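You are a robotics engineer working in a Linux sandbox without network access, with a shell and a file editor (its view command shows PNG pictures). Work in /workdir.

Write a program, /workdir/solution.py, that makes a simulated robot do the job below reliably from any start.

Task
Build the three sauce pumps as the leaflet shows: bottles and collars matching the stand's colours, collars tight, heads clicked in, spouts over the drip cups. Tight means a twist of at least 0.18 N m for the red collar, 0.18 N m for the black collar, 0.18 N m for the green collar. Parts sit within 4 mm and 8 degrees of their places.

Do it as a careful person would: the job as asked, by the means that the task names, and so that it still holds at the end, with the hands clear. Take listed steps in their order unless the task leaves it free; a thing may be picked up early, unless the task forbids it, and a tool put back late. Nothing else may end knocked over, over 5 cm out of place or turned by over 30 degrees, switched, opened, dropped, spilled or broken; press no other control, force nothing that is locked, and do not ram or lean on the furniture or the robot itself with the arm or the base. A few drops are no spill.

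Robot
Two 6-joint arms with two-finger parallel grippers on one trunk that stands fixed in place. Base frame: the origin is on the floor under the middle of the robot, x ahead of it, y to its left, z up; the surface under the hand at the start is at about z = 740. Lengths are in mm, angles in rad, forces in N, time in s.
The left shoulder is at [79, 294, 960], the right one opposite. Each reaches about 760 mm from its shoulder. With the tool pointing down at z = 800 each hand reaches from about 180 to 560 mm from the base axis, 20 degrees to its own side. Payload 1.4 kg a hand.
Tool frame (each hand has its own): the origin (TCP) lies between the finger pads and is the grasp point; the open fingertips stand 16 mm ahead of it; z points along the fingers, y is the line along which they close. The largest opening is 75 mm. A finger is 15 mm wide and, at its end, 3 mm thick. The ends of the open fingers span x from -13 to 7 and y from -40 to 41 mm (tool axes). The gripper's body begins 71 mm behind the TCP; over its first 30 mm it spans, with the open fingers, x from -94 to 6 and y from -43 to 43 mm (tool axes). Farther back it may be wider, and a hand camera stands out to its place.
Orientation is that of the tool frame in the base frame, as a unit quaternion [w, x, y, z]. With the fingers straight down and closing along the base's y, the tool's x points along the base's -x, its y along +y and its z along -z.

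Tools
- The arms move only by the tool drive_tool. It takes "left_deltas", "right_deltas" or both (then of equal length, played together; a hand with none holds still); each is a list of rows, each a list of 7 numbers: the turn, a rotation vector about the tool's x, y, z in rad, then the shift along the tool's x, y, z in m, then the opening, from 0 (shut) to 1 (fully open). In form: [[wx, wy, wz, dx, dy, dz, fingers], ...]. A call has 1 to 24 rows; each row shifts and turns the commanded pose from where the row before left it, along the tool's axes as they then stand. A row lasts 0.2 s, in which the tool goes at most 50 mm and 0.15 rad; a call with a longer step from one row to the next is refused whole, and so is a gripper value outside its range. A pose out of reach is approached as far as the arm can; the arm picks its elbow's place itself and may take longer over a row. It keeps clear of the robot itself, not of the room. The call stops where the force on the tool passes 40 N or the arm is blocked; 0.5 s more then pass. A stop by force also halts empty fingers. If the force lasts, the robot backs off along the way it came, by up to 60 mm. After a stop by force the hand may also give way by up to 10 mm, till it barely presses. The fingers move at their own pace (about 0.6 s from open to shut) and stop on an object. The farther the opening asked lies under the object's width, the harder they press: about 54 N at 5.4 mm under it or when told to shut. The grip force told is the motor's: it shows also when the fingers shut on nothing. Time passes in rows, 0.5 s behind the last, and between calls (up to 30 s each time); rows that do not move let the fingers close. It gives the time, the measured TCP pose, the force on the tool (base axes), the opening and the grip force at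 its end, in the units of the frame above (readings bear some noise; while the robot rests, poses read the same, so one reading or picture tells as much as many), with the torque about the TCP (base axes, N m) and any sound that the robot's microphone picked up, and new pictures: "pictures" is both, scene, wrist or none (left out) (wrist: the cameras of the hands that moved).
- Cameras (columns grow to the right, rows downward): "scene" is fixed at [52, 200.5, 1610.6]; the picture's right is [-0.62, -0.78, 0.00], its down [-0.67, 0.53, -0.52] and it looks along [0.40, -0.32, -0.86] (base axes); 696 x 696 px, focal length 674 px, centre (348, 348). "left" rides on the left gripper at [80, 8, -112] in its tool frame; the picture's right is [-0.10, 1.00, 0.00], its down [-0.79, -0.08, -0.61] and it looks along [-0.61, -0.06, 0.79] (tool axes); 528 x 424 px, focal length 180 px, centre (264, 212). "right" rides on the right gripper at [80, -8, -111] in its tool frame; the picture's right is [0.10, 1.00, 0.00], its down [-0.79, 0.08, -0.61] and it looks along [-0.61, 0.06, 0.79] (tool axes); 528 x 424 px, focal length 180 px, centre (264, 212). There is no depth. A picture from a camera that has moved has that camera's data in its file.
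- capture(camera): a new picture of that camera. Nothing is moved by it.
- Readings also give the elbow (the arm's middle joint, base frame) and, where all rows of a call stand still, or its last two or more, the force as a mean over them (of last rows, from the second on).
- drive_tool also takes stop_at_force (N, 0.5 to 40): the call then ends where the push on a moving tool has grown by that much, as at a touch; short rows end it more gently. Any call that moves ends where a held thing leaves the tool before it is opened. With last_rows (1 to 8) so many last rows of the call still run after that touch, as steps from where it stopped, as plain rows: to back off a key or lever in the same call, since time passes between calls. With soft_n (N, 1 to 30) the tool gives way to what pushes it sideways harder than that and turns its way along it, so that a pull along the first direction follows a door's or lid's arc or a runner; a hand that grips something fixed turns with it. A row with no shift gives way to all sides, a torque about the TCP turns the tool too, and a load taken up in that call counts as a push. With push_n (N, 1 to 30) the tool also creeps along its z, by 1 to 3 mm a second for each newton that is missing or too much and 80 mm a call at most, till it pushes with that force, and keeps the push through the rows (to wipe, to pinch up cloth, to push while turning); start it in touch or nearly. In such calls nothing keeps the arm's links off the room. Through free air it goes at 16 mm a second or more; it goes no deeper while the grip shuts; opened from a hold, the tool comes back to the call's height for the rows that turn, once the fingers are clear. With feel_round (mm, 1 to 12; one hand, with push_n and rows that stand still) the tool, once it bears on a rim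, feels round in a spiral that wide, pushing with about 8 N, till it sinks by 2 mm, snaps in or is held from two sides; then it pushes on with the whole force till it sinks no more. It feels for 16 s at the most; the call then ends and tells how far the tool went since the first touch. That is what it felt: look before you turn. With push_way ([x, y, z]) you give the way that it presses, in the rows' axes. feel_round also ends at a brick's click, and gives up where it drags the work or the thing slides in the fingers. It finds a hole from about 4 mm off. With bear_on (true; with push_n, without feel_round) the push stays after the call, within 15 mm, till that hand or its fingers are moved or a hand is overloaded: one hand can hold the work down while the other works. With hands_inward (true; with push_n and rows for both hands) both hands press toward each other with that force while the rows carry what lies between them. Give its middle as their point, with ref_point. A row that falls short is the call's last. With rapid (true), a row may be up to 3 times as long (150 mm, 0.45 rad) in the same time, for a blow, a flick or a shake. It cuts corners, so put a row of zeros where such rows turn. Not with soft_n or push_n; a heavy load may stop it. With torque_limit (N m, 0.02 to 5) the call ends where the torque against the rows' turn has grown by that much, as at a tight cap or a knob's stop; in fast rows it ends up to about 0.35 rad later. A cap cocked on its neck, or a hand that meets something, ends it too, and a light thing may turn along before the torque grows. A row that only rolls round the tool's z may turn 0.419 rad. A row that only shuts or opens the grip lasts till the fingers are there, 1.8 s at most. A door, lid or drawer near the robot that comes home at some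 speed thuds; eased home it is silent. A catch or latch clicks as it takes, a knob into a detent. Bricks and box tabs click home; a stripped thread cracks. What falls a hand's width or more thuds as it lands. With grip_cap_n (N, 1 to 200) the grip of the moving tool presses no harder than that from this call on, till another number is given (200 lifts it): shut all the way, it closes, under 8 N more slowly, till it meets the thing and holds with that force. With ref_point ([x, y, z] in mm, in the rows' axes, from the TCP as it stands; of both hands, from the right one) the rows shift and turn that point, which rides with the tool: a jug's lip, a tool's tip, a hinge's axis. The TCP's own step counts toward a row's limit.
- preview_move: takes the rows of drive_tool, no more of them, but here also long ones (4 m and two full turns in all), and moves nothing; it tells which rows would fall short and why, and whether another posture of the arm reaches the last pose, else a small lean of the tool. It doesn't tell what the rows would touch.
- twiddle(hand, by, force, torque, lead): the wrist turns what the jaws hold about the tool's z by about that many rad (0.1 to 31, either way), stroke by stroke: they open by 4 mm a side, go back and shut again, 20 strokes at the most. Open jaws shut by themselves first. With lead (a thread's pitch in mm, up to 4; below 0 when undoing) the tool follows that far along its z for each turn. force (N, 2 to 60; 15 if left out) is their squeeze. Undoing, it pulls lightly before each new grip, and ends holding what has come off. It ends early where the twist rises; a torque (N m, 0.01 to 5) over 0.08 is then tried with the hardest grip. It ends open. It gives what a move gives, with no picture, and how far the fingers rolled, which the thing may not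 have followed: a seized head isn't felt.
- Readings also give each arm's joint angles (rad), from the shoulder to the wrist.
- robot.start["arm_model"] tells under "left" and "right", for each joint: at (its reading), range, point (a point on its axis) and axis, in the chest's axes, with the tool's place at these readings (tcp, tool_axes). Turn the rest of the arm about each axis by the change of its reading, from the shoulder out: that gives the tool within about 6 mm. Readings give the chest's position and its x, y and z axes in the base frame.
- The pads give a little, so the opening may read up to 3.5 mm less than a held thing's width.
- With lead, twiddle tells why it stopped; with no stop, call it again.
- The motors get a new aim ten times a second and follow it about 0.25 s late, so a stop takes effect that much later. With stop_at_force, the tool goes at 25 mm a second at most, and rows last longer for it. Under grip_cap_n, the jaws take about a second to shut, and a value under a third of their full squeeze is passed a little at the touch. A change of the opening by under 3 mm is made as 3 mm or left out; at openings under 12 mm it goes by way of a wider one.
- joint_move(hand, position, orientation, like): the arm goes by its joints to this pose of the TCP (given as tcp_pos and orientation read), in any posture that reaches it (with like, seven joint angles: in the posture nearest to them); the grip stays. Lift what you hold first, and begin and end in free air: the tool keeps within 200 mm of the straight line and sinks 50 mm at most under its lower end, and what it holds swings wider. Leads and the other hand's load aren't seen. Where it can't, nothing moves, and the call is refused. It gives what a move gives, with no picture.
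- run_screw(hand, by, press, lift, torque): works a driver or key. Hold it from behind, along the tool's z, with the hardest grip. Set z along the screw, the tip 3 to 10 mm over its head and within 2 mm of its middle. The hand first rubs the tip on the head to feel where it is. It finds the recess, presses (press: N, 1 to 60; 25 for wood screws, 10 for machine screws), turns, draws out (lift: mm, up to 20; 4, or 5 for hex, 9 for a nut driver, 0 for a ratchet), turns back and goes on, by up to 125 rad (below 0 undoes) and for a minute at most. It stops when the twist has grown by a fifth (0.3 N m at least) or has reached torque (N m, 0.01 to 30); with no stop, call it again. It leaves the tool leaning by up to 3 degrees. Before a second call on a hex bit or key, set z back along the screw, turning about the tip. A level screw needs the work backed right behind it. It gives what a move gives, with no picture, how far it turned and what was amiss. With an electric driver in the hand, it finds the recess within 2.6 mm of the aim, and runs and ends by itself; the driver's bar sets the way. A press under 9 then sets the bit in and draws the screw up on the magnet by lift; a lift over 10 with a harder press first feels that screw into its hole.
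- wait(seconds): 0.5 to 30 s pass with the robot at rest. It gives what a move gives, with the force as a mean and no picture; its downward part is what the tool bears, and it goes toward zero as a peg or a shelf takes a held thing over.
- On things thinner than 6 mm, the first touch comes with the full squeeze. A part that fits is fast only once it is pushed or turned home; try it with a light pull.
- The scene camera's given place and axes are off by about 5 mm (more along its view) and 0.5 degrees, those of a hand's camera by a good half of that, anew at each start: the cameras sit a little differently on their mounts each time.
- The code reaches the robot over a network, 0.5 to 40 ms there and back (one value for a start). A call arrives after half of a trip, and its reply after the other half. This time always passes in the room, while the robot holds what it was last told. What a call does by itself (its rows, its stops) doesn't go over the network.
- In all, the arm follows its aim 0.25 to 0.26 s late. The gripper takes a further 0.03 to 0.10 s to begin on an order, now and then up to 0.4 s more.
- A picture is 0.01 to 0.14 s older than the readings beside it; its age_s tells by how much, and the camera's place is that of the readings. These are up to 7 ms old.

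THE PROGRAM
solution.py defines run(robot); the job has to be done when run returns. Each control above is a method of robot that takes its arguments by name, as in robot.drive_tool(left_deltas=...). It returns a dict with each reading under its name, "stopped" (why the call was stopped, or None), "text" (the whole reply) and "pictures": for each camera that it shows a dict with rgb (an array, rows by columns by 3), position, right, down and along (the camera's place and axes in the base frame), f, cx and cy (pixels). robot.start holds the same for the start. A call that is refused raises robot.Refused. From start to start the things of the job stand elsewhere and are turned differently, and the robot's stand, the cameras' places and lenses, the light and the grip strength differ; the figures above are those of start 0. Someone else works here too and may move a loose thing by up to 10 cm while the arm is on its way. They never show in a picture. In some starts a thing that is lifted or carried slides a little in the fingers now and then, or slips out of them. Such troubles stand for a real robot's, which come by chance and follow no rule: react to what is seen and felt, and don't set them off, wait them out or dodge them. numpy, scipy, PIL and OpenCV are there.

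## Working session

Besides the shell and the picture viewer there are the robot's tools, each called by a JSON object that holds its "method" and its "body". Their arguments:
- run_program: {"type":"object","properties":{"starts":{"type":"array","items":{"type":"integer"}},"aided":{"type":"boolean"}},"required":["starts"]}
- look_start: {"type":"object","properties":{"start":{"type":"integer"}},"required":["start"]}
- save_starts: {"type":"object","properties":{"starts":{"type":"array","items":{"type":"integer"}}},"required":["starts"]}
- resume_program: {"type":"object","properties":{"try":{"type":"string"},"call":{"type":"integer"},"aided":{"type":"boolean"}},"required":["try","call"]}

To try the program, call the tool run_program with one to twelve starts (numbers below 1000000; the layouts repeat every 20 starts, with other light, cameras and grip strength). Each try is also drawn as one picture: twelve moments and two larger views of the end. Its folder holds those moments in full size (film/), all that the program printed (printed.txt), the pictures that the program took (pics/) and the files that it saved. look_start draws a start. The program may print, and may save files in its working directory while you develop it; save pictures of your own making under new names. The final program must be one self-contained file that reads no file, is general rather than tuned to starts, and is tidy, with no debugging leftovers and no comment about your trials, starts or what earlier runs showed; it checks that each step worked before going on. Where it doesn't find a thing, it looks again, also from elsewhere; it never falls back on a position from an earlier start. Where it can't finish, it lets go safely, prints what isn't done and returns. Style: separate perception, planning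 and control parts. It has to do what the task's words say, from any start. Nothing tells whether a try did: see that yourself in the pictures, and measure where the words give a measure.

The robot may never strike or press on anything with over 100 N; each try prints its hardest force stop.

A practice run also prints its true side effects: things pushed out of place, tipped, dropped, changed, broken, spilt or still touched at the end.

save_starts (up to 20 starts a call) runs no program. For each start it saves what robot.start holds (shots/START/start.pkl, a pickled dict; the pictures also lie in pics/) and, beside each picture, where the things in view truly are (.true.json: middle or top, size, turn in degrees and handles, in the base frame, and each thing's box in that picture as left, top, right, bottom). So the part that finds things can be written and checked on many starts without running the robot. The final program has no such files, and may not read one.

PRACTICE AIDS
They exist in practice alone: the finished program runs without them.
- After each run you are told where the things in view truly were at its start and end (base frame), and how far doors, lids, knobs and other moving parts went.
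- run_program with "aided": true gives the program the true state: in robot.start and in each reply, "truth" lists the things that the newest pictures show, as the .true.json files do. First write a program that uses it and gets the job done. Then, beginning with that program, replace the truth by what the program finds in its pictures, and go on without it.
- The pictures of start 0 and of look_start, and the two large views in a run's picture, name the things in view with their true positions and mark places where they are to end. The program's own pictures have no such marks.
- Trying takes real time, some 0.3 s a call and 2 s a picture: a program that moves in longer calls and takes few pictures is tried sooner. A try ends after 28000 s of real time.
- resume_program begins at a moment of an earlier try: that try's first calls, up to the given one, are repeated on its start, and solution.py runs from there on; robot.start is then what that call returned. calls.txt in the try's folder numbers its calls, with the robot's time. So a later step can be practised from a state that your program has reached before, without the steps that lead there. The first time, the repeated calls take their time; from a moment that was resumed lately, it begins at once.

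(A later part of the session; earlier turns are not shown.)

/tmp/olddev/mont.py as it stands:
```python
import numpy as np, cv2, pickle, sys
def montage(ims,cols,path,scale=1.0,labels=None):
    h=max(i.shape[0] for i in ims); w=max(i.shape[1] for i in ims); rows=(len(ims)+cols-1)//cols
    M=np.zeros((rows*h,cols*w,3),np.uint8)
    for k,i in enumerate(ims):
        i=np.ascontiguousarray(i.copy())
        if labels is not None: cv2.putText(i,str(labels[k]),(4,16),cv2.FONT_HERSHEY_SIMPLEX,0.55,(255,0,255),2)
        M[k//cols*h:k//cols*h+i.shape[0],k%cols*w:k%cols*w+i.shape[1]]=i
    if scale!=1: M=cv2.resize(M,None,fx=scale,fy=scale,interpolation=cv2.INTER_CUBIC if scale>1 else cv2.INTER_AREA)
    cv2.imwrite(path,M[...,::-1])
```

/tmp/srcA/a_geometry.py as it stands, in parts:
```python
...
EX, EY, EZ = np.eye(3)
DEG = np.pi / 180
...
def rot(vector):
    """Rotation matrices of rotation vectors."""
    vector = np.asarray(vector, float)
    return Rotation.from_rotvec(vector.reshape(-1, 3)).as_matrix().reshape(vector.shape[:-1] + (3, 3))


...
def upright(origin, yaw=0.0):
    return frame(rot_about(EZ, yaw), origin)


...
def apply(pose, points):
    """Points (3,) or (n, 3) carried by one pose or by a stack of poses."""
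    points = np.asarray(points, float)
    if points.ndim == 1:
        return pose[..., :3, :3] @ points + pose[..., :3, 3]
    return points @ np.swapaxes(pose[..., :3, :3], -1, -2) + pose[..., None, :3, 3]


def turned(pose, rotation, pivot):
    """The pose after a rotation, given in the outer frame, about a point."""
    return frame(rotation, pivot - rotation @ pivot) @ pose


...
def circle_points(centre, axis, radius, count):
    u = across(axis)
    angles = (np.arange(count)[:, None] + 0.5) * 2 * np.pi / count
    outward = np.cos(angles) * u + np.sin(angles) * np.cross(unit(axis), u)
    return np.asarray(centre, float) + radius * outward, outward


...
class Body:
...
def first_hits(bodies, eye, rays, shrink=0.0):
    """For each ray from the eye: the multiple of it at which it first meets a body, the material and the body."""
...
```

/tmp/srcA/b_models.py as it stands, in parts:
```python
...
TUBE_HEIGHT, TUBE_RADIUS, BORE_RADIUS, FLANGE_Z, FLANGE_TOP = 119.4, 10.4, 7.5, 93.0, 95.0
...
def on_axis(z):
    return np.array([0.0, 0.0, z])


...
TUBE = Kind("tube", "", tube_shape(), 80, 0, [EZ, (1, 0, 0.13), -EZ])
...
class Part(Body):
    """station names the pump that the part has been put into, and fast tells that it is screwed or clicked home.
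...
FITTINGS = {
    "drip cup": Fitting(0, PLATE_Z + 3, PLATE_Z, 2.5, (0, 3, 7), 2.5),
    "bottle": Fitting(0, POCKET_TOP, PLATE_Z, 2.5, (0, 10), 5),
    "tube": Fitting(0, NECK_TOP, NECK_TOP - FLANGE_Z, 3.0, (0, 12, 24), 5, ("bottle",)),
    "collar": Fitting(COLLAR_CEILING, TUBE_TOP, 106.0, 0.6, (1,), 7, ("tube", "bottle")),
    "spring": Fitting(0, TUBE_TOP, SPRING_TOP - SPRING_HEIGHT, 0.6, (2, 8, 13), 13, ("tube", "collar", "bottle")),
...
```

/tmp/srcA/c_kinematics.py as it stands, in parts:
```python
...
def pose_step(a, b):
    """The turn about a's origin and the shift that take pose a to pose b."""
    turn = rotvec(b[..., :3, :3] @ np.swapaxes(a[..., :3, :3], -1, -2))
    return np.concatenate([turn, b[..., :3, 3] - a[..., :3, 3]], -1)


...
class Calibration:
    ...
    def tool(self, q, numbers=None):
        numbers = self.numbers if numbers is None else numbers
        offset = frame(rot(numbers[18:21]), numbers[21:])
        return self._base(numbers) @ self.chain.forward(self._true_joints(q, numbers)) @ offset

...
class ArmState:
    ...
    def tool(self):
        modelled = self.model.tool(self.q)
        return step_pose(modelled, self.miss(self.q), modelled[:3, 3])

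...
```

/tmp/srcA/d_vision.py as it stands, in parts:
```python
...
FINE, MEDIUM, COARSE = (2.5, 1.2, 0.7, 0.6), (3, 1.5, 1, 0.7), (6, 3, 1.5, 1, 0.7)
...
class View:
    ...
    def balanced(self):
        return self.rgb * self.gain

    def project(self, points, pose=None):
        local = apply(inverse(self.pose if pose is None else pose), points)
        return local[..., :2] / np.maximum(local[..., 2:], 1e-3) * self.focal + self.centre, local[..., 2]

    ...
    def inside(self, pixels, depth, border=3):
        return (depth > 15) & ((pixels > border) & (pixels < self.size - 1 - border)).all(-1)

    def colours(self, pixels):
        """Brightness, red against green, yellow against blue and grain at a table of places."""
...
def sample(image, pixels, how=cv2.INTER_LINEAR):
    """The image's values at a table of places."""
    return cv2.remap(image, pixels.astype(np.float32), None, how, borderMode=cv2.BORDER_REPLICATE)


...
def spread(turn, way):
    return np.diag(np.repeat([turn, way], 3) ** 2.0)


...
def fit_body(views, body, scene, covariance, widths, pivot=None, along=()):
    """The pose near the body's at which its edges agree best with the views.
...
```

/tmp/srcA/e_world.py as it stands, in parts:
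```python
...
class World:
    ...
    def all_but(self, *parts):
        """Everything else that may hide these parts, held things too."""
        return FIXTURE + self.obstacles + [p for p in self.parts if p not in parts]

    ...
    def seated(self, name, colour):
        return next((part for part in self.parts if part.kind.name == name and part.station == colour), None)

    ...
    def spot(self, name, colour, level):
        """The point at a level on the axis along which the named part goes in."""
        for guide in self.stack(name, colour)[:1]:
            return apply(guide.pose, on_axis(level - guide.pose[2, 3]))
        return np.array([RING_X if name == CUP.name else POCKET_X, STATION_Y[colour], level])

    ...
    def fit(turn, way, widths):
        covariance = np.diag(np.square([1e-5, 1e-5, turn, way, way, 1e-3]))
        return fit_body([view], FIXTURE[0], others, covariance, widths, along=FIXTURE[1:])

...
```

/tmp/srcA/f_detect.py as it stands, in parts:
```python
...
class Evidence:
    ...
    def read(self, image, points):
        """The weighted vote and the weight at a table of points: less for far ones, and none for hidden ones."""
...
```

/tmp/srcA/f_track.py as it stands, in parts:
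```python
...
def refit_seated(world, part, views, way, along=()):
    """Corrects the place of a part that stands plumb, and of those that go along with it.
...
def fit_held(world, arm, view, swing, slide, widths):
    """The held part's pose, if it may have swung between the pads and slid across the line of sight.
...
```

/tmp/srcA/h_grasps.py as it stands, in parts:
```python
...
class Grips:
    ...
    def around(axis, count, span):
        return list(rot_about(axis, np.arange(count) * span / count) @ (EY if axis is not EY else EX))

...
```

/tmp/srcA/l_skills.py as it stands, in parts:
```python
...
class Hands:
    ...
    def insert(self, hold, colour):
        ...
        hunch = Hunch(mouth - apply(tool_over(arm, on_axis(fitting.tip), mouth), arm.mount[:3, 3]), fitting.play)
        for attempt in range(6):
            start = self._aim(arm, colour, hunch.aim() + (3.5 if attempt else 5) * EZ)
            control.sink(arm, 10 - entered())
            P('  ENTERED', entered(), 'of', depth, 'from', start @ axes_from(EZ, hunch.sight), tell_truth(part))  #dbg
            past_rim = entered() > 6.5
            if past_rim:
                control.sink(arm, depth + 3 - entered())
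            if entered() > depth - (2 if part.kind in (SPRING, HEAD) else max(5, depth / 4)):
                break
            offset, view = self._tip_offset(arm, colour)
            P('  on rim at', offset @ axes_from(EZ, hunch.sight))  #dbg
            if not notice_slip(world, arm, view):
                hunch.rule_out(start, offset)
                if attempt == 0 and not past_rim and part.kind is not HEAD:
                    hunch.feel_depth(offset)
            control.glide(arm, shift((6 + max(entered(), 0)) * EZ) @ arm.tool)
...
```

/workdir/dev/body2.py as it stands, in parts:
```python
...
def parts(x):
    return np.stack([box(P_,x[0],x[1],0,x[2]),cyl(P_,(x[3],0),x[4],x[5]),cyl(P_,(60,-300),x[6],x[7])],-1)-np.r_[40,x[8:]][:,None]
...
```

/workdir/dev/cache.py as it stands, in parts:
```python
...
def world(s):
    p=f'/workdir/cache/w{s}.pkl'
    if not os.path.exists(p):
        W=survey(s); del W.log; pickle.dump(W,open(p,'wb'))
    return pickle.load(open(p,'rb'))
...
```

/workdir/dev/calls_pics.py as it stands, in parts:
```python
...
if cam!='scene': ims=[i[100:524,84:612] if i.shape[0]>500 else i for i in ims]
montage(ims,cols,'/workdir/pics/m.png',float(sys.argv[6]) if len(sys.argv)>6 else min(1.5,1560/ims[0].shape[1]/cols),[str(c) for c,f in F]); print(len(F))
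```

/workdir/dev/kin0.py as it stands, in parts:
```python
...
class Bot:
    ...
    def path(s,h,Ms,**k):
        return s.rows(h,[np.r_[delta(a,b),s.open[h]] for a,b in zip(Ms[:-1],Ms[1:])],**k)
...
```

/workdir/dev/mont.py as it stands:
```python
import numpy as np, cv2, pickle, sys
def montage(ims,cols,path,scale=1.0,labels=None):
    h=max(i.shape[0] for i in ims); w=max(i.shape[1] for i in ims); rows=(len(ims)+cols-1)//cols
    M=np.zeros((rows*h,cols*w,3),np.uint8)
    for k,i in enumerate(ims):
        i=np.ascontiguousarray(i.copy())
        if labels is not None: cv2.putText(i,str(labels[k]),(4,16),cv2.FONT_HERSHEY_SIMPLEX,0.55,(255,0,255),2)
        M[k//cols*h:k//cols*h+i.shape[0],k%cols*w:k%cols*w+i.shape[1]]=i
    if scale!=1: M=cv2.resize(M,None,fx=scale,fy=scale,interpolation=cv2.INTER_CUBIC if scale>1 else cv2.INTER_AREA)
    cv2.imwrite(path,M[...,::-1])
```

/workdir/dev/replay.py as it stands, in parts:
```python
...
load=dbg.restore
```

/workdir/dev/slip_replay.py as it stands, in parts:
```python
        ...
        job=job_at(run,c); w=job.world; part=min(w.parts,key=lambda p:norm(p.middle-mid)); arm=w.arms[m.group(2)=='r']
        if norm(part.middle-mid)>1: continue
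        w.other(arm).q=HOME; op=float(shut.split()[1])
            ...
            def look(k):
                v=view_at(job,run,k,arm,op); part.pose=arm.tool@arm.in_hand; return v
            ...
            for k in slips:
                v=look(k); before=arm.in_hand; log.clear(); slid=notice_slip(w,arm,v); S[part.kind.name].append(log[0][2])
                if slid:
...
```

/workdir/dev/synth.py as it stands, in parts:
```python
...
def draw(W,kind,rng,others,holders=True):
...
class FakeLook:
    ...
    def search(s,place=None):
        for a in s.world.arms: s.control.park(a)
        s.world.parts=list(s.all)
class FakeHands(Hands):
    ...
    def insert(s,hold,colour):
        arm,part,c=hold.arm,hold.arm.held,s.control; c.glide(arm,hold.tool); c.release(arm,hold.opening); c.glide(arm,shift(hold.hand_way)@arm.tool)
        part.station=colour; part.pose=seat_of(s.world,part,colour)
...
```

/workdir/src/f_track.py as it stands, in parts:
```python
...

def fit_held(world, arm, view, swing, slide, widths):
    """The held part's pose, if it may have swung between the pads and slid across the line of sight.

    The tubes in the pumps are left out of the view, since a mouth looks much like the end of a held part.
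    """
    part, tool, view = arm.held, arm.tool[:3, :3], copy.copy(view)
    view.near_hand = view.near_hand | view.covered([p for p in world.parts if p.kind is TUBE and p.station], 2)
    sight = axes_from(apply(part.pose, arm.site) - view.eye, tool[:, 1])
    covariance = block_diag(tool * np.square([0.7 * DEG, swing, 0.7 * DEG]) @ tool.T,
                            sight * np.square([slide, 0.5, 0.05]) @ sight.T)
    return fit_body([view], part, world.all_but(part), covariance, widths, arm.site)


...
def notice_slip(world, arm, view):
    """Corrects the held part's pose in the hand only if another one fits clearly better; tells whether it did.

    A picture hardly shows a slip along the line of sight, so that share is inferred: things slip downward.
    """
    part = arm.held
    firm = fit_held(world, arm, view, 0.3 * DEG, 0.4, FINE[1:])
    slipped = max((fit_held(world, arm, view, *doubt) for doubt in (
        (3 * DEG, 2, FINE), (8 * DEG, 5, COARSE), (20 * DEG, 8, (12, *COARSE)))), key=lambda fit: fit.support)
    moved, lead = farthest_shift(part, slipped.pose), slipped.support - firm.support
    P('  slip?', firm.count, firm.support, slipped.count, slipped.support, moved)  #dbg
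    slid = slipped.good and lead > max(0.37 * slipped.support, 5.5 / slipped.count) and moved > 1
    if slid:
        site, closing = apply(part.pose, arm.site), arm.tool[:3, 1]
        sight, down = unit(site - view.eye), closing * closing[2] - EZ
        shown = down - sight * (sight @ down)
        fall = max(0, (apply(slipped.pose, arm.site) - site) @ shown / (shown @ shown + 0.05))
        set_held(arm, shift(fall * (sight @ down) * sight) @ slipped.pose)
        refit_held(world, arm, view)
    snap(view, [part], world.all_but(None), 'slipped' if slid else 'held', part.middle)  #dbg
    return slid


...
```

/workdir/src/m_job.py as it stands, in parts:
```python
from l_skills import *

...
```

```bash
cd /workdir && cat > /tmp/t.py <<'E'
import sys; sys.path.insert(0,'/workdir/dev')
from replay import *
rows=[]
for run,c,w,colour,pos,views in load('/workdir/cache/sits.pkl'):
    bottle=w.seated('bottle',colour); tube=w.seated('tube',colour)
    if tube is None:
        tube=Part(TUBE,upright(w.spot('tube',colour,FITTINGS['tube'].seat))); tube.station=colour; w.parts.append(tube)
    bare=fit_body(views,bottle,w.all_but(tube,bottle),spread(0.002,1.5),FINE)
    both=refit_seated(w,tube,views,1.5,[bottle]); own=refit_seated(w,tube,views,.5)
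    # colour of the rim
    cols=[]
    for v in views:
        rim=apply(tube.pose,circle_points(on_axis(TUBE_HEIGHT),EZ,9,20)[0]); px,d=v.project(rim[None]); cols.append(np.median(v.colours(px)[0],0)[:3])
    rows.append((pos and (run,c)!=('053_start247',752),colour,bare.support,both.support,own.support,bare.merit,both.merit,run,c,np.round(cols)))
for pos in (True,False):
    R=sorted([r for r in rows if r[0]==pos],key=lambda r:(r[3]-r[2])*(1 if pos else -1))
    print(pos,len(R),'own',np.percentile([r[4] for r in R],[0,5,50,95,100]).round(2))
    for r in R[:7]: print('  ',r[1],np.round(r[2:7],2),r[7],r[8],*r[9])
print([ (r[1],np.round(r[2:7],2)) for r in rows if r[8]==752])
E
python /tmp/t.py; cat cache/synth_A.txt | grep -v " ok " | head; wc -l cache/synth_A.txt
```

```text
True 68 own [0.31 0.36 0.7  0.83 0.87]
   red [ 0.57  0.49  0.36 22.17 21.36] 053_start251 687 [115.   3.   4.] [30. -1. -2.]
   green [0.47 0.39 0.31 6.98 7.37] 047_start146 469 [107.   3.   6.] [44. -0. -2.]
   green [0.45 0.39 0.33 6.71 7.16] 053_start251 805 [131.   1.   1.] [113.   2.   1.]
   red [ 0.68  0.62  0.57 14.59 23.34] 053_start244 803 [108.   2.   4.] [175.  -1.  -2.]
   black [ 0.78  0.72  0.68 16.69 30.08] 053_start245 628 [114.   2.   8.] [44.  0. -1.]
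   black [ 0.69  0.69  0.81 14.13 35.12] 046_start120 430 [175.   1.   1.] [45.  0. -0.]
   green [ 0.57  0.58  0.53  9.76 22.3 ] 053_start248 881 [124.   1.   3.] [174.   2.   1.]
False 76 own [0.02 0.06 0.2  0.4  0.45]
   black [ 0.58  0.52  0.39 19.72 25.04] 053_start240 587 [179.   1.   1.] [74. -0. -1.]
   green [0.4  0.3  0.16 5.46 0.43] 053_start244 771 [129.   1.  -1.] [59.  1.  1.]
   green [ 0.59  0.46  0.28 25.01 19.52] 053_start247 598 [212.   1.   2.] [38. -0. -1.]
   black [ 0.68  0.55  0.4  23.67 27.35] 046_start125 222 [143.   3.   4.] [49. -0. -1.]
   red [ 0.71  0.57  0.45 32.02 31.99] 046_start121 241 [164.   0.  -1.] [66. 60. 31.]
   green [ 0.61  0.45  0.25 22.7  15.89] 053_start245 517 [163.   2.   5.] [51.  1.  5.]
   black [ 0.66  0.5   0.41 24.31 21.75] 053_start245 543 [178.   3.   2.] [40.  0. -0.]
[('black', array([ 0.75,  0.46,  0.32, 28.28, 24.25]))]
2 cache/synth_A.txt
```

```bash
cd /workdir && cat src/b_models.py | sed -n 1,330p
```

```text
from a_geometry import *

# ======================================================================================================================
# Models of the things and of the hand. The origin of the board's frame is the middle of the board's top.
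# ======================================================================================================================

GREY, BROWN, RED, GREEN, BLACK, YELLOW, WHITE, COIL, PAPER, UNKNOWN = range(10)
COLOURS = {"red": RED, "black": BLACK, "green": GREEN}

BOARD_IN_BASE_Z, TABLE_Z, BOARD_HALF = 750.0, -10.0, np.array([159.2, 359.2])
PLATE_Z, POCKET_X, POCKET_TOP, RING_X = 7.5, 55.3, 43.8, -11.0
STATION_Y = {"red": 80.0, "black": 0.0, "green": -80.0}
HOLDER_YS = (-200.0, -255.0, -310.0)
PEG_X, PEG_TOP, SOCKET_X, SOCKET_TOP, RACK_X, RACK_TOP = 35.4, 12.3, -39.6, 25.2, 125.0, 99.5
STAND_MIDDLE, HOLDERS_MIDDLE, RACK_MIDDLE = np.array([(30, 0, 0), (0, HOLDER_YS[1], 0), (RACK_X, HOLDER_YS[1], 0)])

CUP_HEIGHT, CUP_RADIUS = 20.0, 22.3
BOTTLE_HALF, BOTTLE_HEIGHT, NECK_RADIUS = 27.4, 104.0, 16.2
TUBE_HEIGHT, TUBE_RADIUS, BORE_RADIUS, FLANGE_Z, FLANGE_TOP = 119.4, 10.4, 7.5, 93.0, 95.0
COLLAR_HEIGHT, COLLAR_RADIUS, COLLAR_HOLE, COLLAR_CEILING = 16.0, 20.5, 11.0, 14.0
SPRING_HEIGHT, SPRING_RADIUS = 36.0, 6.85
STEM_HEIGHT, STEM_RADIUS, HEAD_HEIGHT, KNOB_RADIUS = 27.0, 4.75, 44.5, 14.0
SPOUT_ROOT, SPOUT_BEND, SPOUT_END = np.array([[0, 0, 38.0], [66, 0, 36.4], [67, 0, 23.4]])
SPOUT_RADIUS = 4.1

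LEAFLET_HALF, LEAFLET_LENGTH, LEAFLET_LEAN = 210.0, 300.0, 30 * DEG
MAX_OPENING, FINGERTIP = 75.0, 16.0


def rectangle(x0, x1, y0, y1, z):
    return np.array([[x0, y0, z], [x1, y0, z], [x1, y1, z], [x0, y1, z]], float)


def on_axis(z):
    return np.array([0.0, 0.0, z])


def board_shape():
    (x, y), shape = BOARD_HALF, Shape(BROWN)
    shape.box((-x, -y, TABLE_Z + 2.9), (x, y, 0))
    shape.outline(rectangle(-x, x, -y, y, -1), (54, 120)).outline(rectangle(-x, x, -y, y, TABLE_Z + 2.9), (54, 120))
    return shape.finish()


def stand_shape():
    plate = rectangle(-55.2, 94.7, -124.6, 124.6, PLATE_Z)
    shape = Shape(BROWN).hull(plate * (1, 1, 0), plate - 0.1 * EZ)
    shape.of(GREY).hull(plate - 0.2 * EZ, plate).outline(plate, (22, 36))
    for colour, y in STATION_Y.items():
        outer, inner = (rectangle(POCKET_X - h, POCKET_X + h, y - h, y + h, POCKET_TOP) for h in (31.8, 30.0))
        shape.of(GREY).outline(outer, (8,)).circle((RING_X, y, PLATE_Z + 3), 22, 14)
        for k in range(4):
            top = np.vstack([outer[[k - 1, k]], inner[[k - 1, k]]])
            shape.hull(top, top * (1, 1, 0)).line(outer[k], (*outer[k, :2], PLATE_Z), 5)
        label = rectangle(-51.7, -37.7, y - 29.7, y + 29.7, PLATE_Z + 0.05)
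        shape.of(COLOURS[colour]).hull(label, label - 0.2 * EZ).outline(label, (4, 12))
    return shape.finish()


def holders_shape():
    """The pegs and sockets in which springs and heads may stand."""
    shape = Shape(BROWN)
    for y in HOLDER_YS:
        peg, socket = np.array([[PEG_X, y, 0], [SOCKET_X, y, 0]])
        shape.of(BROWN).rod(peg, peg + PEG_TOP * EZ, 4.3, count=2).circle(peg + PEG_TOP * EZ, 4.3, 6)
        top = socket + SOCKET_TOP * EZ
        shape.rod(socket, top, 9.2, count=4).circle(top, 9.2, 10).circle(socket, 9.2, 8)
        shape.of(BLACK).rod(top - EZ, top + 0.05 * EZ, 5).circle(top, 5, 10)
    return shape.finish()


def rack_shape():
    shape, y = Shape(BROWN), HOLDER_YS[1]
    outer = rectangle(RACK_X - 19.8, RACK_X + 19.8, y - 84.3, y + 84.3, RACK_TOP)
    inner = rectangle(RACK_X - 19.8, RACK_X + 19.8, y - 80.3, y + 80.3, RACK_TOP - 3)
    shape.hull(outer, outer - 3 * EZ).outline(outer, (7, 22)).outline(inner, (7, 22))
    for side in (slice(0, 2), slice(2, 4)):
        top = np.vstack([outer[side], inner[side]])
        shape.hull(top, top * (1, 1, 0))
        for corner in top:
            shape.line(corner, corner * (1, 1, 0), 12)
    for y in HOLDER_YS:
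        hole = np.array([RACK_X - 0.5, y, RACK_TOP])
        shape.of(GREY).rod(hole - EZ, hole + 0.05 * EZ, 10.9).circle(hole, 10.9, 12)
    return shape.finish()


def leaflet_face(u, v):
    """Points of the leaflet's face in its own frame; u runs from -1 to 1 to the right, v from 0 to 1 upward."""
    u, v = np.broadcast_arrays(np.asarray(u, float), np.asarray(v, float))
    length = v * LEAFLET_LENGTH
    return np.stack([length * np.sin(LEAFLET_LEAN), -u * LEAFLET_HALF, length * np.cos(LEAFLET_LEAN) + 5], -1)


def leaflet_shape():
    face = leaflet_face([-1, 1, 1, -1], [0, 0, 1, 1])
    return Shape(PAPER).hull(face, face + EX).outline(face, (60, 44)).finish()


def with_bore(shape, height, radius, count, material=BLACK):
    return shape.circle(on_axis(height), radius, count).of(material).rod(on_axis(height - 1), on_axis(height + 0.05),
                                                                          radius).finish()


def cup_shape():
    shape = Shape(YELLOW).rod(on_axis(0), on_axis(CUP_HEIGHT), 19, CUP_RADIUS, 5)
    return shape.circle(on_axis(CUP_HEIGHT), CUP_RADIUS, 36).circle(on_axis(1), 19.1, 28).finish()


def bottle_shape(material):
    def section(z):
        return [(a * (BOTTLE_HALF - 2.4 * k), b * (BOTTLE_HALF - 2.4 * (1 - k)), z)
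                for a, b, k in itertools.product((1, -1), (1, -1), (0, 1))]

    shape, flat = Shape(material), BOTTLE_HALF - 4
    shape.hull(section(0), section(80), circle_points(on_axis(87), EZ, NECK_RADIUS, 8)[0])
    for a, b in itertools.product((flat, -flat), repeat=2):
        shape.rod((a, b, 4), (a, b, 77), 4, count=12, solid=False)
    for z, side in itertools.product((0, 80), (BOTTLE_HALF, -BOTTLE_HALF)):
        shape.line((-flat, side, z), (flat, side, z), 8).line((side, -flat, z), (side, flat, z), 8)
    shape.rod(on_axis(87), on_axis(BOTTLE_HEIGHT), NECK_RADIUS, count=5).circle(on_axis(BOTTLE_HEIGHT), NECK_RADIUS, 24)
    return with_bore(shape, BOTTLE_HEIGHT, 10.75, 20)


def tube_shape():
    shape = Shape(WHITE).rod(on_axis(0), on_axis(58), 4, count=14).circle(on_axis(0), 3.7, 8)
    shape.rod(on_axis(58), on_axis(67), 4, TUBE_RADIUS, 3).rod(on_axis(67), on_axis(FLANGE_Z), TUBE_RADIUS, count=8)
    shape.rod(on_axis(FLANGE_Z), on_axis(FLANGE_TOP), 16.1)
    shape.circle(on_axis(FLANGE_Z), 16.1, 20).circle(on_axis(FLANGE_TOP), 16.1, 20)
    shape.rod(on_axis(FLANGE_TOP), on_axis(TUBE_HEIGHT), TUBE_RADIUS, count=7)
    return with_bore(shape.circle(on_axis(TUBE_HEIGHT), TUBE_RADIUS, 28), TUBE_HEIGHT, BORE_RADIUS, 24, GREY)


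def collar_shape(material):
    shape = Shape(material).rod(on_axis(0), on_axis(COLLAR_HEIGHT), COLLAR_RADIUS, count=4)
    shape.circle(on_axis(15.3), 20.2, 36).circle(on_axis(0.7), 20.2, 28)
    shape.circle(on_axis(0), 17.5, 20).circle(on_axis(COLLAR_HEIGHT), COLLAR_HOLE, 28)
    return shape.hollow([(COLLAR_HOLE, COLLAR_HEIGHT), (19.5, COLLAR_HEIGHT), (20.2, 15.3), (20.2, 0.7), (19.5, 0),
                         (17.5, 0), (COLLAR_HOLE, COLLAR_CEILING)]).finish()


def spring_shape():
    shape = Shape(COIL).rod(on_axis(0), on_axis(SPRING_HEIGHT), SPRING_RADIUS, count=10)
    for level in (0.4, SPRING_HEIGHT - 0.4):
        shape.circle(on_axis(level), SPRING_RADIUS, 24)
    return shape.finish()


def head_shape():
    shape = Shape(WHITE).rod(on_axis(0), on_axis(STEM_HEIGHT), STEM_RADIUS, count=8).circle(on_axis(0.2), 4.3, 8)
    shape.rod(on_axis(STEM_HEIGHT), on_axis(HEAD_HEIGHT), KNOB_RADIUS, count=5)
    shape.circle(on_axis(STEM_HEIGHT), 13, 24).circle(on_axis(HEAD_HEIGHT), 12.6, 24)
    out, down = SPOUT_BEND - SPOUT_ROOT, SPOUT_END - SPOUT_BEND
    shape.rod(SPOUT_ROOT, SPOUT_BEND + 2 * EX, SPOUT_RADIUS).rod(SPOUT_BEND, SPOUT_END, SPOUT_RADIUS)
    shape.rod(SPOUT_ROOT + 0.25 * out, SPOUT_ROOT + 0.93 * out, SPOUT_RADIUS, count=14, solid=False)
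    shape.rod(SPOUT_BEND + 0.3 * down, SPOUT_END, SPOUT_RADIUS, count=3, solid=False)
    return shape.circle(SPOUT_END, SPOUT_RADIUS, 8, down).finish()


class Kind:
    """A kind of part. anchor is the middle of its thickest place and turns its symmetry about z (0: round).

    rests lists the directions of its own frame that point up when it lies still on a level top.
    """

    def __init__(self, name, colour, shape, anchor, turns, rests):
        self.name, self.colour, self.shape, self.anchor, self.turns = name, colour, shape, on_axis(anchor), turns
        self.rests, self.material = unit(rests), shape.solids[0].material
        self.stands = name in ("drip cup", "bottle", "collar")
        self.thickness = max(-solid.distance(self.anchor[None])[0] for solid in shape.solids)
        self.skin = shape.skin(float(np.clip(self.thickness / 2, 4, 9)))
        self.corners = shape.corners[ConvexHull(shape.corners).vertices]
        step, random = float(np.clip(self.thickness / 3, 2.5, 8)), np.random.default_rng(0)
        grid = np.mgrid[tuple(slice(a - 12, b + 12, step) for a, b in zip(shape.corners.min(0), shape.corners.max(0)))]
        grid = random.permutation(grid.reshape(3, -1).T)
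        depth = shape.distance(grid, 12)
        kept = random.random(len(grid)) < np.where(depth < -4, 0.3, 1)
        self.core, self.halo = grid[(depth < -1) & kept][:140], grid[(depth > 3) & (depth < 8)][:100]

    def __str__(self):
        return f"{self.colour} {self.name}".strip()

    def nearest_rest(self, poses):
        """For each pose: the one of rests that is nearest to pointing up, as a direction in the outer frame."""
        azimuth = heading(poses[..., 2, :3])
        if self.turns:
            azimuth = azimuth - wrap(azimuth, 2 * np.pi / self.turns)
        ups = self.rests @ np.swapaxes(poses[..., :3, :3] @ rot_about(EZ, azimuth), -1, -2)
        return np.take_along_axis(ups, ups[..., 2:].argmax(-2)[..., None], -2)[..., 0, :]

    def hover(self, poses):
        """How far above the ground the part's lowest point is."""
        corners = apply(poses, self.corners)
        return (corners[..., 2] - ground(corners)).min(-1)


def ground(points):
    x, y = points[..., 0], points[..., 1]
    on_board = (np.abs(x) < BOARD_HALF[0]) & (np.abs(y) < BOARD_HALF[1])
    return np.where((x > -55.2) & (x < 94.7) & (np.abs(y) < 124.6), PLATE_Z, np.where(on_board, 0, TABLE_Z))


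CUP = Kind("drip cup", "", cup_shape(), CUP_HEIGHT / 2, 0, [EZ, -EZ])
BOTTLES = {colour: Kind("bottle", colour, bottle_shape(material), 44, 4, [EZ, EX])
           for colour, material in COLOURS.items()}
TUBE = Kind("tube", "", tube_shape(), 80, 0, [EZ, (1, 0, 0.13), -EZ])
COLLARS = {colour: Kind("collar", colour, collar_shape(material), COLLAR_HEIGHT / 2, 0, [EZ, EX, -EZ])
           for colour, material in COLOURS.items()}
SPRING = Kind("spring", "", spring_shape(), SPRING_HEIGHT / 2, 0, [EZ, EX, -EZ])
HEAD = Kind("head", "", head_shape(), (STEM_HEIGHT + HEAD_HEIGHT) / 2, 1, [EZ, (-0.15, 1, 0), (-0.15, -1, 0), -EZ])


KIT = [BOTTLES["green"], BOTTLES["red"], BOTTLES["black"], *COLLARS.values()] + 3 * [CUP, TUBE, HEAD, SPRING]


class Part(Body):
    """station names the pump that the part has been put into, and fast tells that it is screwed or clicked home.

    faint tells that the views in which it was found left a doubt, which closer ones have yet to settle.
    """

    def __init__(self, kind, pose):
        super().__init__(kind.shape, pose)
        self.kind, self.skin = kind, kind.skin
        self.station, self.fast, self.faint = None, False, False

    def suits(self, name, colour):
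        """Whether it can serve as the named part of the pump of a colour."""
        return self.kind.name == name and self.kind.colour in ("", colour)


@dataclass(frozen=True)
class Fitting:
    """How a part goes into a pump.

    Its tip, a height in its own frame, passes the level of the mouth with so much play, and it comes to rest at the
    level of the seat. It may be let go above that by any of the drops. Within the snug distance of its seat it can lie
    in no other way. guides names the parts that lie under it.
    """
    tip: float
    mouth: float
    seat: float
    play: float
    drops: tuple
    snug: float
    guides: tuple = ()


NECK_TOP = PLATE_Z + BOTTLE_HEIGHT
TUBE_TOP = NECK_TOP - FLANGE_Z + TUBE_HEIGHT
SPRING_TOP = TUBE_TOP + 12
IN_RACK = np.array([(RACK_X, y, RACK_TOP - FLANGE_Z) for y in HOLDER_YS])
THREAD_PITCH, NEARLY_TIGHT_LEVEL, TIGHT_LEVEL = 3.0, 101.7, 100.0
CLICKED_LEVEL, SPOUT_HEADING = 124.9, np.pi

# In the leaflet's order.
FITTINGS = {
    "drip cup": Fitting(0, PLATE_Z + 3, PLATE_Z, 2.5, (0, 3, 7), 2.5),
    "bottle": Fitting(0, POCKET_TOP, PLATE_Z, 2.5, (0, 10), 5),
    "tube": Fitting(0, NECK_TOP, NECK_TOP - FLANGE_Z, 3.0, (0, 12, 24), 5, ("bottle",)),
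    "collar": Fitting(COLLAR_CEILING, TUBE_TOP, 106.0, 0.6, (1,), 7, ("tube", "bottle")),
    "spring": Fitting(0, TUBE_TOP, SPRING_TOP - SPRING_HEIGHT, 0.6, (2, 8, 13), 13, ("tube", "collar", "bottle")),
    "head": Fitting(0, SPRING_TOP, 127.0, 0.6, (0,), 12, ("tube", "collar", "bottle", "spring")),
}


# Cuts through a finger from its tip back: z, front and rear x, and the inner and outer face beyond the half opening.
FINGER_CUTS = np.array([[17.3, 5.0, -4.0, 0.2, 3.4],
                        [-1.0, 5.0, -19.0, 0.3, 5.4],
                        [-36.0, 5.0, -52.0, 2.6, 18.5],
                        [-54.0, 5.0, -84.0, 2.6, 26.3],
                        [-76.0, 6.0, -94.0, 2.6, 27.0]])


def finger_shape(side, cuts=FINGER_CUTS):
    """One finger of the shut hand, in the tool's frame."""
    shape = Shape(BLACK)
    rings = [np.array([(front, side * outer, z), (front, side * inner, z), (rear, side * inner, z),
                       (rear, side * outer, z)]) for z, front, rear, inner, outer in cuts]
    for k, count in enumerate((8, 16, 8)):
        shape.hull(rings[k], rings[k + 1]).line(rings[k][0], rings[k + 1][0], count)
        shape.line(rings[k][2], rings[k + 1][2], count)
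    return shape.line(rings[0][2], rings[0][3], 2).of(UNKNOWN).hull(rings[3], rings[4]).finish()


def palm_shape():
    shape = Shape(UNKNOWN).box((-94, -45, -92), (8, 45, -65)).box((-94, -15, -112), (-70, 15, -90))
    return shape.rod((-44, 0, -90), (-44, 0, -196), 30).finish()


def camera_shape():
    return Shape(UNKNOWN).rod((-16, 0, -122), (80, 0, -122), 11).box((70, -23, -138), (106, 23, -104)).finish()


def link_shape(length, radius):
    return Shape(UNKNOWN).rod(on_axis(-0.8 * radius), on_axis(length + 0.8 * radius), radius).finish()


class Gripper:
    """The hand's solids, and points on their surface for clearance checks."""

    def __init__(self):
        self.fingers, self.palm, self.camera = (finger_shape(1), finger_shape(-1)), palm_shape(), camera_shape()
        fine, coarse = self.fingers[0].skin(4.5), self.fingers[0].skin(11)
        self.finger_skin = np.vstack([fine[fine[:, 2] > -14], coarse[(coarse[:, 2] <= -14) & (coarse[:, 2] > -66)]])
        self.finger_skin[:, 2] = np.minimum(self.finger_skin[:, 2], FINGERTIP)
        self.body_skin = np.vstack([self.palm.skin(20), self.camera.skin(16)])
        points, directions = self.points(0), circle_points(np.zeros(3), EY, 1, 60)[0]
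        outermost = points[np.unique((points @ directions.T).argmax(0))]
        self.extremes = np.vstack([outermost, outermost * (1, -1, 1)])

    def finger_bodies(self, tool, opening):
        return [Body(shape, tool @ shift(side * opening / 2 * EY)) for shape, side in zip(self.fingers, (1, -1))]

    def bodies(self, tool, opening):
        return self.finger_bodies(tool, opening) + [Body(self.palm, tool), Body(self.camera, tool)]

    def finger_points(self, opening):
        one = self.finger_skin + opening / 2 * EY
        return np.vstack([one, one * (1, -1, 1)])

    def points(self, opening):
        return np.vstack([self.finger_points(opening), self.body_skin])

    def distance(self, points, openings, reach, bulk):
        """The distance of points in the tool's frame; the palm and the camera count as thicker by bulk."""
        mirrored = np.c_[points[:, 0], np.abs(points[:, 1]) - openings / 2, points[:, 2]]
        body = np.minimum(self.palm.distance(points, reach + bulk), self.camera.distance(points, reach + bulk))
        return np.minimum(self.fingers[0].distance(mirrored, reach), body - bulk)
```

```bash
cd /workdir && cat > /tmp/t.py <<'E'
import sys; sys.path.insert(0,'/workdir/dev')
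from replay import *
def paleness(world,view,body,height,radius):
    ring=apply(body.pose,circle_points(on_axis(height),EZ,radius,24)[0])
    pixels,depth=view.project(ring)
    shown=view.inside(pixels,depth)&(first_hits(world.all_but(None)+view.robot,view.eye,ring-view.eye)[0]>1)
    return np.median(sample(view.balanced().min(-1),pixels[None,shown])) if shown.sum()>3 else np.nan
rows=[]
for run,c,w,colour,pos,views in load('/workdir/cache/sits.pkl'):
    bottle=w.seated('bottle',colour); tube=w.seated('tube',colour)
    if tube is None:
        tube=Part(TUBE,upright(w.spot('tube',colour,FITTINGS['tube'].seat))); tube.station=colour; w.parts.append(tube)
    both=refit_seated(w,tube,views,1.5,[bottle]); own=refit_seated(w,tube,views,.5)
    r=[paleness(w,v,tube,FLANGE_TOP+.2,13.3)/paleness(w,v,bottle,85,22.5) for v in views]
    rows.append((pos and (run,c)!=('053_start247',752),colour,r,own.support,run,c))
for pos in (True,False):
    R=sorted([r for r in rows if r[0]==pos],key=lambda r:np.nanmax(r[2]+[0])*(1 if pos else -1))
    print(pos,len(R),np.nanpercentile([r[2] for r in R],[0,5,50,95,100],axis=0).round(2).T, np.isnan([r[2] for r in R]).mean(0))
    for r in R[:7]: print('  ',r[1],np.round(r[2],2),round(r[3],2),r[4],r[5])
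E
python /tmp/t.py;  cat cache/synth_A.txt | grep -v " ok " | head; wc -l cache/synth_A.txt
```

```text
True 68 [[1.08 2.19 2.89 4.45 5.5 ]
 [1.01 1.38 3.25 4.55 5.16]] [0.21 0.28]
   green [nan nan] 0.31 047_start146 469
   red [nan nan] 0.57 053_start244 803
   green [nan nan] 0.53 053_start248 881
   black [1.08  nan] 0.68 053_start245 628
   green [ nan 1.75] 0.33 053_start251 805
   red [1.89 1.01] 0.36 046_start127 361
   red [ nan 2.03] 0.68 047_start142 312
False 76 [[0.47 0.65 1.13 2.28 3.45]
 [0.31 0.41 0.92 1.88 2.31]] [0.17 0.43]
   black [3.45 1.29] 0.22 047_start146 284
   black [2.36 0.52] 0.38 053_start251 622
   green [2.17 2.31] 0.27 053_start249 577
   green [2.31  nan] 0.25 053_start245 517
   green [2.29  nan] 0.29 046_start127 269
   black [2.26  nan] 0.16 053_start246 690
   green [2.22 0.93] 0.14 047_start140 199
3 cache/synth_A.txt
```

```bash
cd /workdir && top -bn1 | head -12; cat cache/synth_A.txt; cat > /tmp/t.py <<'E'
import re,glob,numpy as np
R=[]
for f in sorted(glob.glob('runs/04[5-9]_*/out.txt')+glob.glob('runs/05[013]_*/out.txt')):
    task=''; d=None
    for l in open(f):
        if 'TASK' in l: task=l; d=None
        m=re.search(r'DOWN (\S+) of (\S+)',l)
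        if m and 'tube' in task: d=(float(m[2])-float(m[1]),float(m[2]))
        m=re.search(r'\[ *(\d+).*sits\? tube \[.*?\] (\S+) (\d+) (\S+) free',l)
        if m and d: R.append((round(d[0],1),d[1],float(m[4]),f.split('/')[1],m[1])); d=None
R.sort(reverse=True); print(len(R),np.percentile([r[0] for r in R],[5,50,90,95]))
for r in R[:14]: print(r)
print(sorted(r[2] for r in R)[:25])
E
python /tmp/t.py
```

```text
top - 08:44:18 up 17:10,  0 users,  load average: 1.33, 0.85, 1.20
Tasks: 82 total, 2 running, 80 sleep, 0 d-sleep, 0 stopped, 0 zombie
%Cpu(s): 50.0 us,  0.0 sy,  0.0 ni, 50.0 id,  0.0 wa,  0.0 hi,  0.0 si,  0.0 st 
MiB Mem :   3984.7 total,   2523.2 free,    558.9 used,   1198.5 buff/cache     
MiB Swap:      0.0 total,      0.0 free,      0.0 used.   3425.9 avail Mem 

  PID USER      PR  NI    VIRT    RES    SHR S  %CPU  %MEM     TIME+ COMMAND
22833 agent     20   0  493824 149956  17524 R  99.2   3.7   1:51.15 python3.13
    1 root      10 -10   69080  16468   9968 S   0.0   0.4   7:35.80 process_a+
    2 root      20   0       0      0      0 S   0.0   0.0   0:00.02 kthreadd
    3 root      20   0       0      0      0 S   0.0   0.0   0:00.00 pool_work+
    4 root       0 -20       0      0      0 I   0.0   0.0   0:00.00 kworker/R+
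1000 ok   board[ 438. -149.] takes 20 tows 0 drops 0 short 0 cpu 33  
1001 ok   board[ 491. -190.] takes 19 tows 0 drops 0 short 0 cpu 26  
1002 ok   board[451. -89.] takes 20 tows 0 drops 0 short 0 cpu 33  
249 [-1.78  0.5   3.5   4.26]
(14.8, 93.0, 0.24, '046_start125', '358')
(12.8, 93.0, 0.33, '053_start247', '752')
(5.7, 93.0, 0.78, '051_start218', '443')
(5.2, 93.0, 0.74, '051_start200', '376')
(5.1, 93.0, 0.81, '046_start120', '402')
(5.0, 93.0, 0.79, '046_start120', '485')
(4.8, 93.0, 0.75, '045_start88', '562')
(4.7, 93.0, 0.81, '046_start121', '271')
(4.5, 93.0, 0.81, '046_start137', '332')
(4.5, 93.0, 0.77, '045_start82', '277')
(4.5, 93.0, 0.73, '046_start127', '356')
(4.4, 93.0, 0.79, '045_start95', '390')
(4.3, 93.0, 0.81, '051_start214', '312')
(4.2, 93.0, 0.82, '048_start160', '296')
[0.24, 0.3, 0.3, 0.33, 0.35, 0.35, 0.37, 0.41, 0.46, 0.48, 0.48, 0.49, 0.5, 0.51, 0.52, 0.52, 0.52, 0.53, 0.53, 0.53, 0.53, 0.54, 0.54, 0.55, 0.56]
```

```bash
cd /workdir && dev/e <<'E'
sub('f_track','''def fit_held(world, arm, view, swing, slide, widths):
    """The held part's pose, if it may have swung between the pads and slid across the line of sight.
''','''def fit_held(world, arm, view, swing, slide, widths, swung=0.0):
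    """The held part's pose, if it may have swung between the pads, about an angle, and slid across the line of sight.
''')
sub('f_track','''    return fit_body([view], part, world.all_but(part), covariance, widths, arm.site)
''','''    start = Body(part.shape, turned(part.pose, rot(swung * tool[:, 1]), apply(part.pose, arm.site)))
    return fit_body([view], start, world.all_but(part), covariance, widths, arm.site)
''')
sub('f_track','''    slipped = max((fit_held(world, arm, view, *doubt) for doubt in (
        (3 * DEG, 2, FINE), (8 * DEG, 5, COARSE), (20 * DEG, 8, (12, *COARSE)))), key=lambda fit: fit.support)
''','''    doubts = [(3 * DEG, 2, FINE), (8 * DEG, 5, COARSE), (20 * DEG, 8, (12, *COARSE))]
    fits = [fit_held(world, arm, view, *doubt) for doubt in doubts]
    if max(fit.support for fit in fits) < 0.55:
        swung = [fit_held(world, arm, view, 8 * DEG, 3, COARSE, angle * DEG) for angle in (-70, -50, -30, 30, 50, 70)]
        fits += [fit for fit in swung if fit.merit > max(firm.merit, 0) + 10]
    slipped = max(fits, key=lambda fit: fit.support)
''')
sub('l_skills','max(5, depth / 4))','np.clip(depth / 4, 5, 8))')
E
grep -n "np.clip(depth / 4" src/l_skills.py | awk '{print length($0)}'
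sed -i 's/^        if norm(part.middle-mid)>1: continue/        if norm(part.middle-mid)>1: continue/' dev/slip_replay.py
time python dev/slip_replay.py tube 053_start247; time python dev/slip_replay.py tube,head,spring,collar,cup,bottle 053_start24[0-3]
```

```text
104
tube 3 flagged 0 firm [0.36 0.48 0.64 0.72]
053_start243 583 drip cup [21.    0.48 33.    0.81  2.29] [-0.19  4.51 -0.06 -0.05  0.12  0.71] was flagged
053_start243 664 green bottle [46.    0.28 49.    0.61  8.58] [-0.37 -1.7   0.35  6.35  0.25  3.7 ] was flagged
drip cup 13 flagged 1 firm [0.52 0.69 0.78 0.82]
bottle 8 flagged 1 firm [0.35 0.44 0.71 0.79]
tube 9 flagged 0 firm [0.43 0.62 0.69 0.75]
collar 11 flagged 0 firm [0.71 0.77 0.8  0.87]
spring 9 flagged 0 firm [0.12 0.35 0.41 0.68]
head 10 flagged 0 firm [0.46 0.66 0.75 0.84]
real	0m2.845s
user	0m2.740s
sys	0m0.172s

real	0m42.245s
user	0m40.662s
sys	0m1.053s
```

```bash
cd /workdir && cat > /tmp/t.py <<'E'
import sys; sys.path.insert(0,'/workdir/dev'); sys.argv=['','tube','053_start247']
src=open('/workdir/dev/slip_replay.py').read().replace("v=look(k);","v=look(k); k==734 and probe(w,arm,v);")
def probe(w,arm,v):
    ims=[]
    for a in (0,-70,-50,-30,30,50,70):
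        f=fit_held(w,arm,v,8*DEG,3,COARSE,a*DEG); print(a,f.count,round(f.support,2),round(f.merit,1),np.round(pose_step(arm.held.pose,f.pose)*D6,1))
        b=Body(arm.held.shape,f.pose); ims.append(draw(v,[b],w.all_but(arm.held)+[b],4,around(v,arm.tool[:3,3],55)))
    montage(ims,4,'/workdir/pics/m.png')
exec(src)
E
python /tmp/t.py
```

```text
0 31 0.32 0.7 [-3.8 -3.7 -0.1  7.9 -8.9  0.9]
-70 26 0.13 -4.4 [ 51.1  46.6   1.1 -70.4  75.4  70.7]
-50 53 0.18 -6.3 [ 36.4  32.4   0.4 -52.5  59.1  38.8]
-30 47 0.32 1.1 [ 16.8  15.9   0.4 -31.1  33.    8.5]
30 39 0.33 1.1 [-21.9 -19.8  -0.4  39.2 -42.7  14.5]
50 58 0.37 4.2 [-41.  -34.3  -1.8  54.2 -68.2  42.2]
70 76 0.24 -4.5 [-55.6 -50.4  -1.   71.9 -80.6  79.3]
tube 3 flagged 0 firm [0.36 0.48 0.64 0.72]
```

View /workdir/pics/m.png

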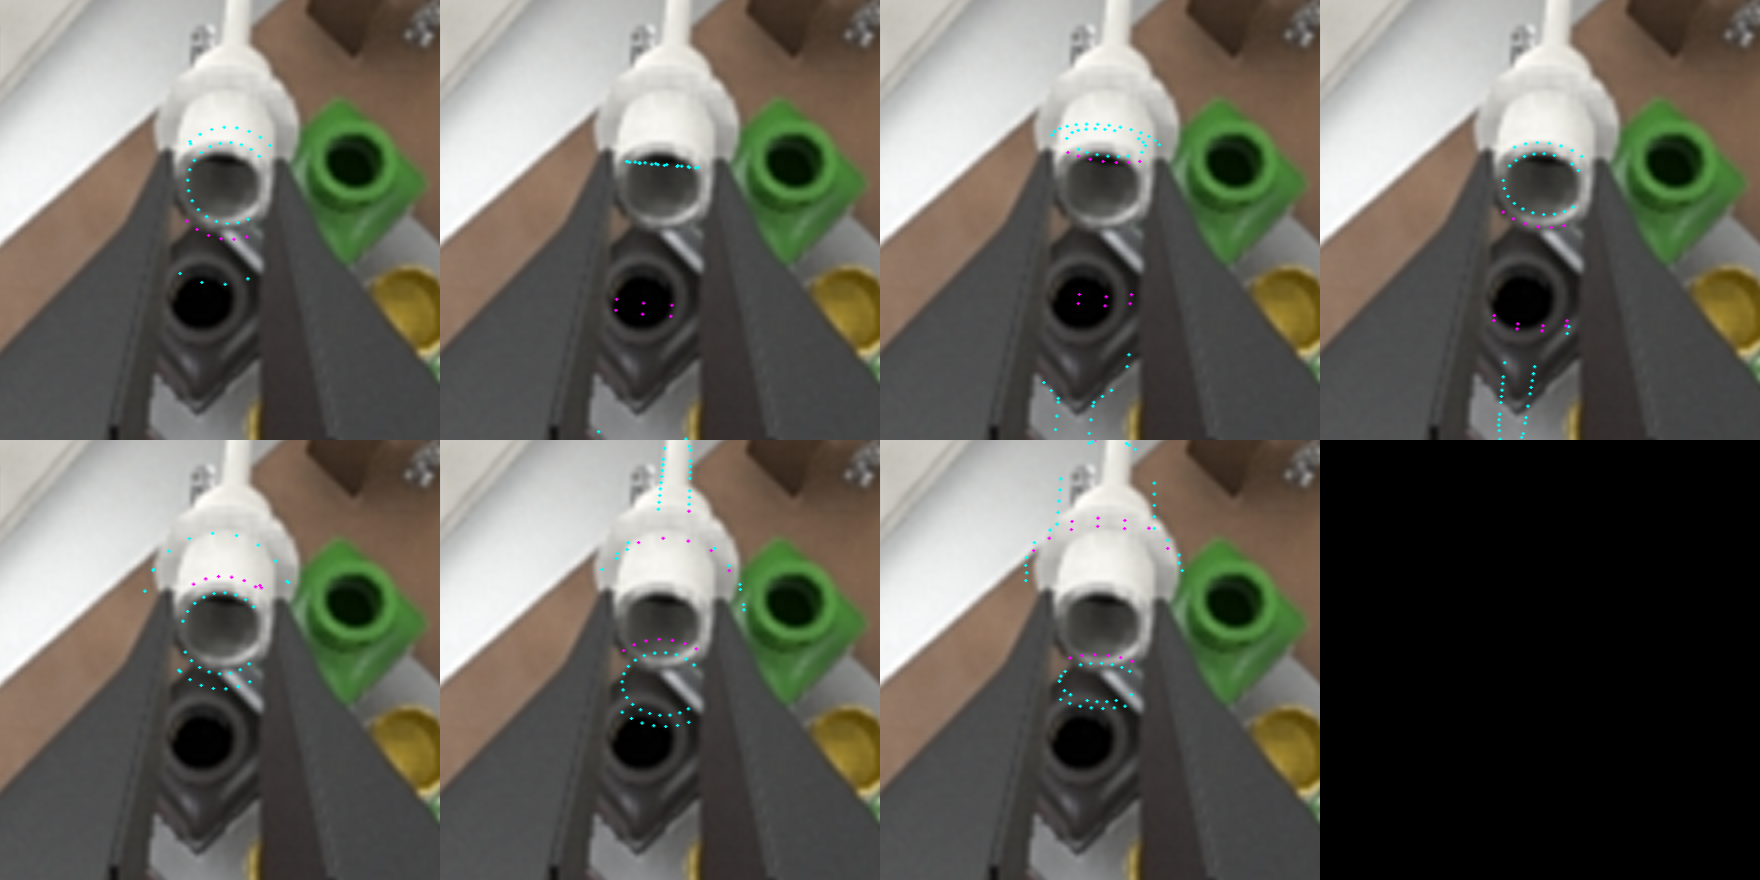

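```bash
cd /workdir && sed -i 's/f=fit_held(w,arm,v,8\*DEG,3,COARSE,a\*DEG)/f=fit_held(w,arm,v,12*DEG,8,(12,*COARSE),a*DEG)/' /tmp/t.py && python /tmp/t.py;  sed -i 's/f=fit_held(w,arm,v,12\*DEG,8,(12,\*COARSE),a\*DEG)/f=fit_body([v],Body(arm.held.shape,turned(arm.held.pose,rot(a*DEG*arm.tool[:3,1]),apply(arm.held.pose,arm.site))@shift(-9*EZ)),w.all_but(arm.held),block_diag(*[arm.tool[:3,:3]*np.square(s)@arm.tool[:3,:3].T for s in ([.01,.2,.01],[5,.5,5])]),COARSE,arm.site)/' /tmp/t.py && python /tmp/t.py
```

```text
0 30 0.4 2.9 [-12.8 -11.3  -0.3  22.6 -25.3   4.8]
-70 24 0.37 1.7 [ 54.7  49.6   1.  -78.2  84.8  76.2]
-50 28 0.14 -4.4 [ 50.6  46.2   1.1 -70.1  75.2  69.4]
-30 47 0.33 1.3 [ 16.6  15.9   0.4 -31.   32.7   8.4]
30 51 0.44 7.4 [-30.6 -28.3  -0.4  54.9 -60.2  29. ]
50 59 0.59 17.2 [-37.7 -30.5  -1.8  55.7 -70.3  37.5]
70 78 0.27 -2.2 [-57.6 -52.7  -0.7  73.8 -81.2  85. ]
tube 3 flagged 0 firm [0.36 0.48 0.64 0.72]
0 37 0.42 4.3 [ -2.5  -2.4  -0.    9.1  -9.8 -16.9]
-70 24 0.39 2.1 [ 54.4  49.3   1.  -78.2  84.8  76.1]
-50 42 0.22 -3.2 [ 28.   25.    0.5 -47.3  52.3  25.8]
-30 49 0.32 1.2 [ 15.8  14.2   0.3 -26.7  30.    2.2]
30 59 0.47 10.0 [-29.9 -28.   -0.2  58.2 -62.5   8.7]
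50 60 0.49 11.4 [-40.8 -35.1  -1.5  65.2 -77.6  35.6]
70 61 0.44 8.5 [-40.3 -35.9  -0.9  66.9 -76.3  36. ]
tube 3 flagged 0 firm [0.36 0.48 0.64 0.72]
```

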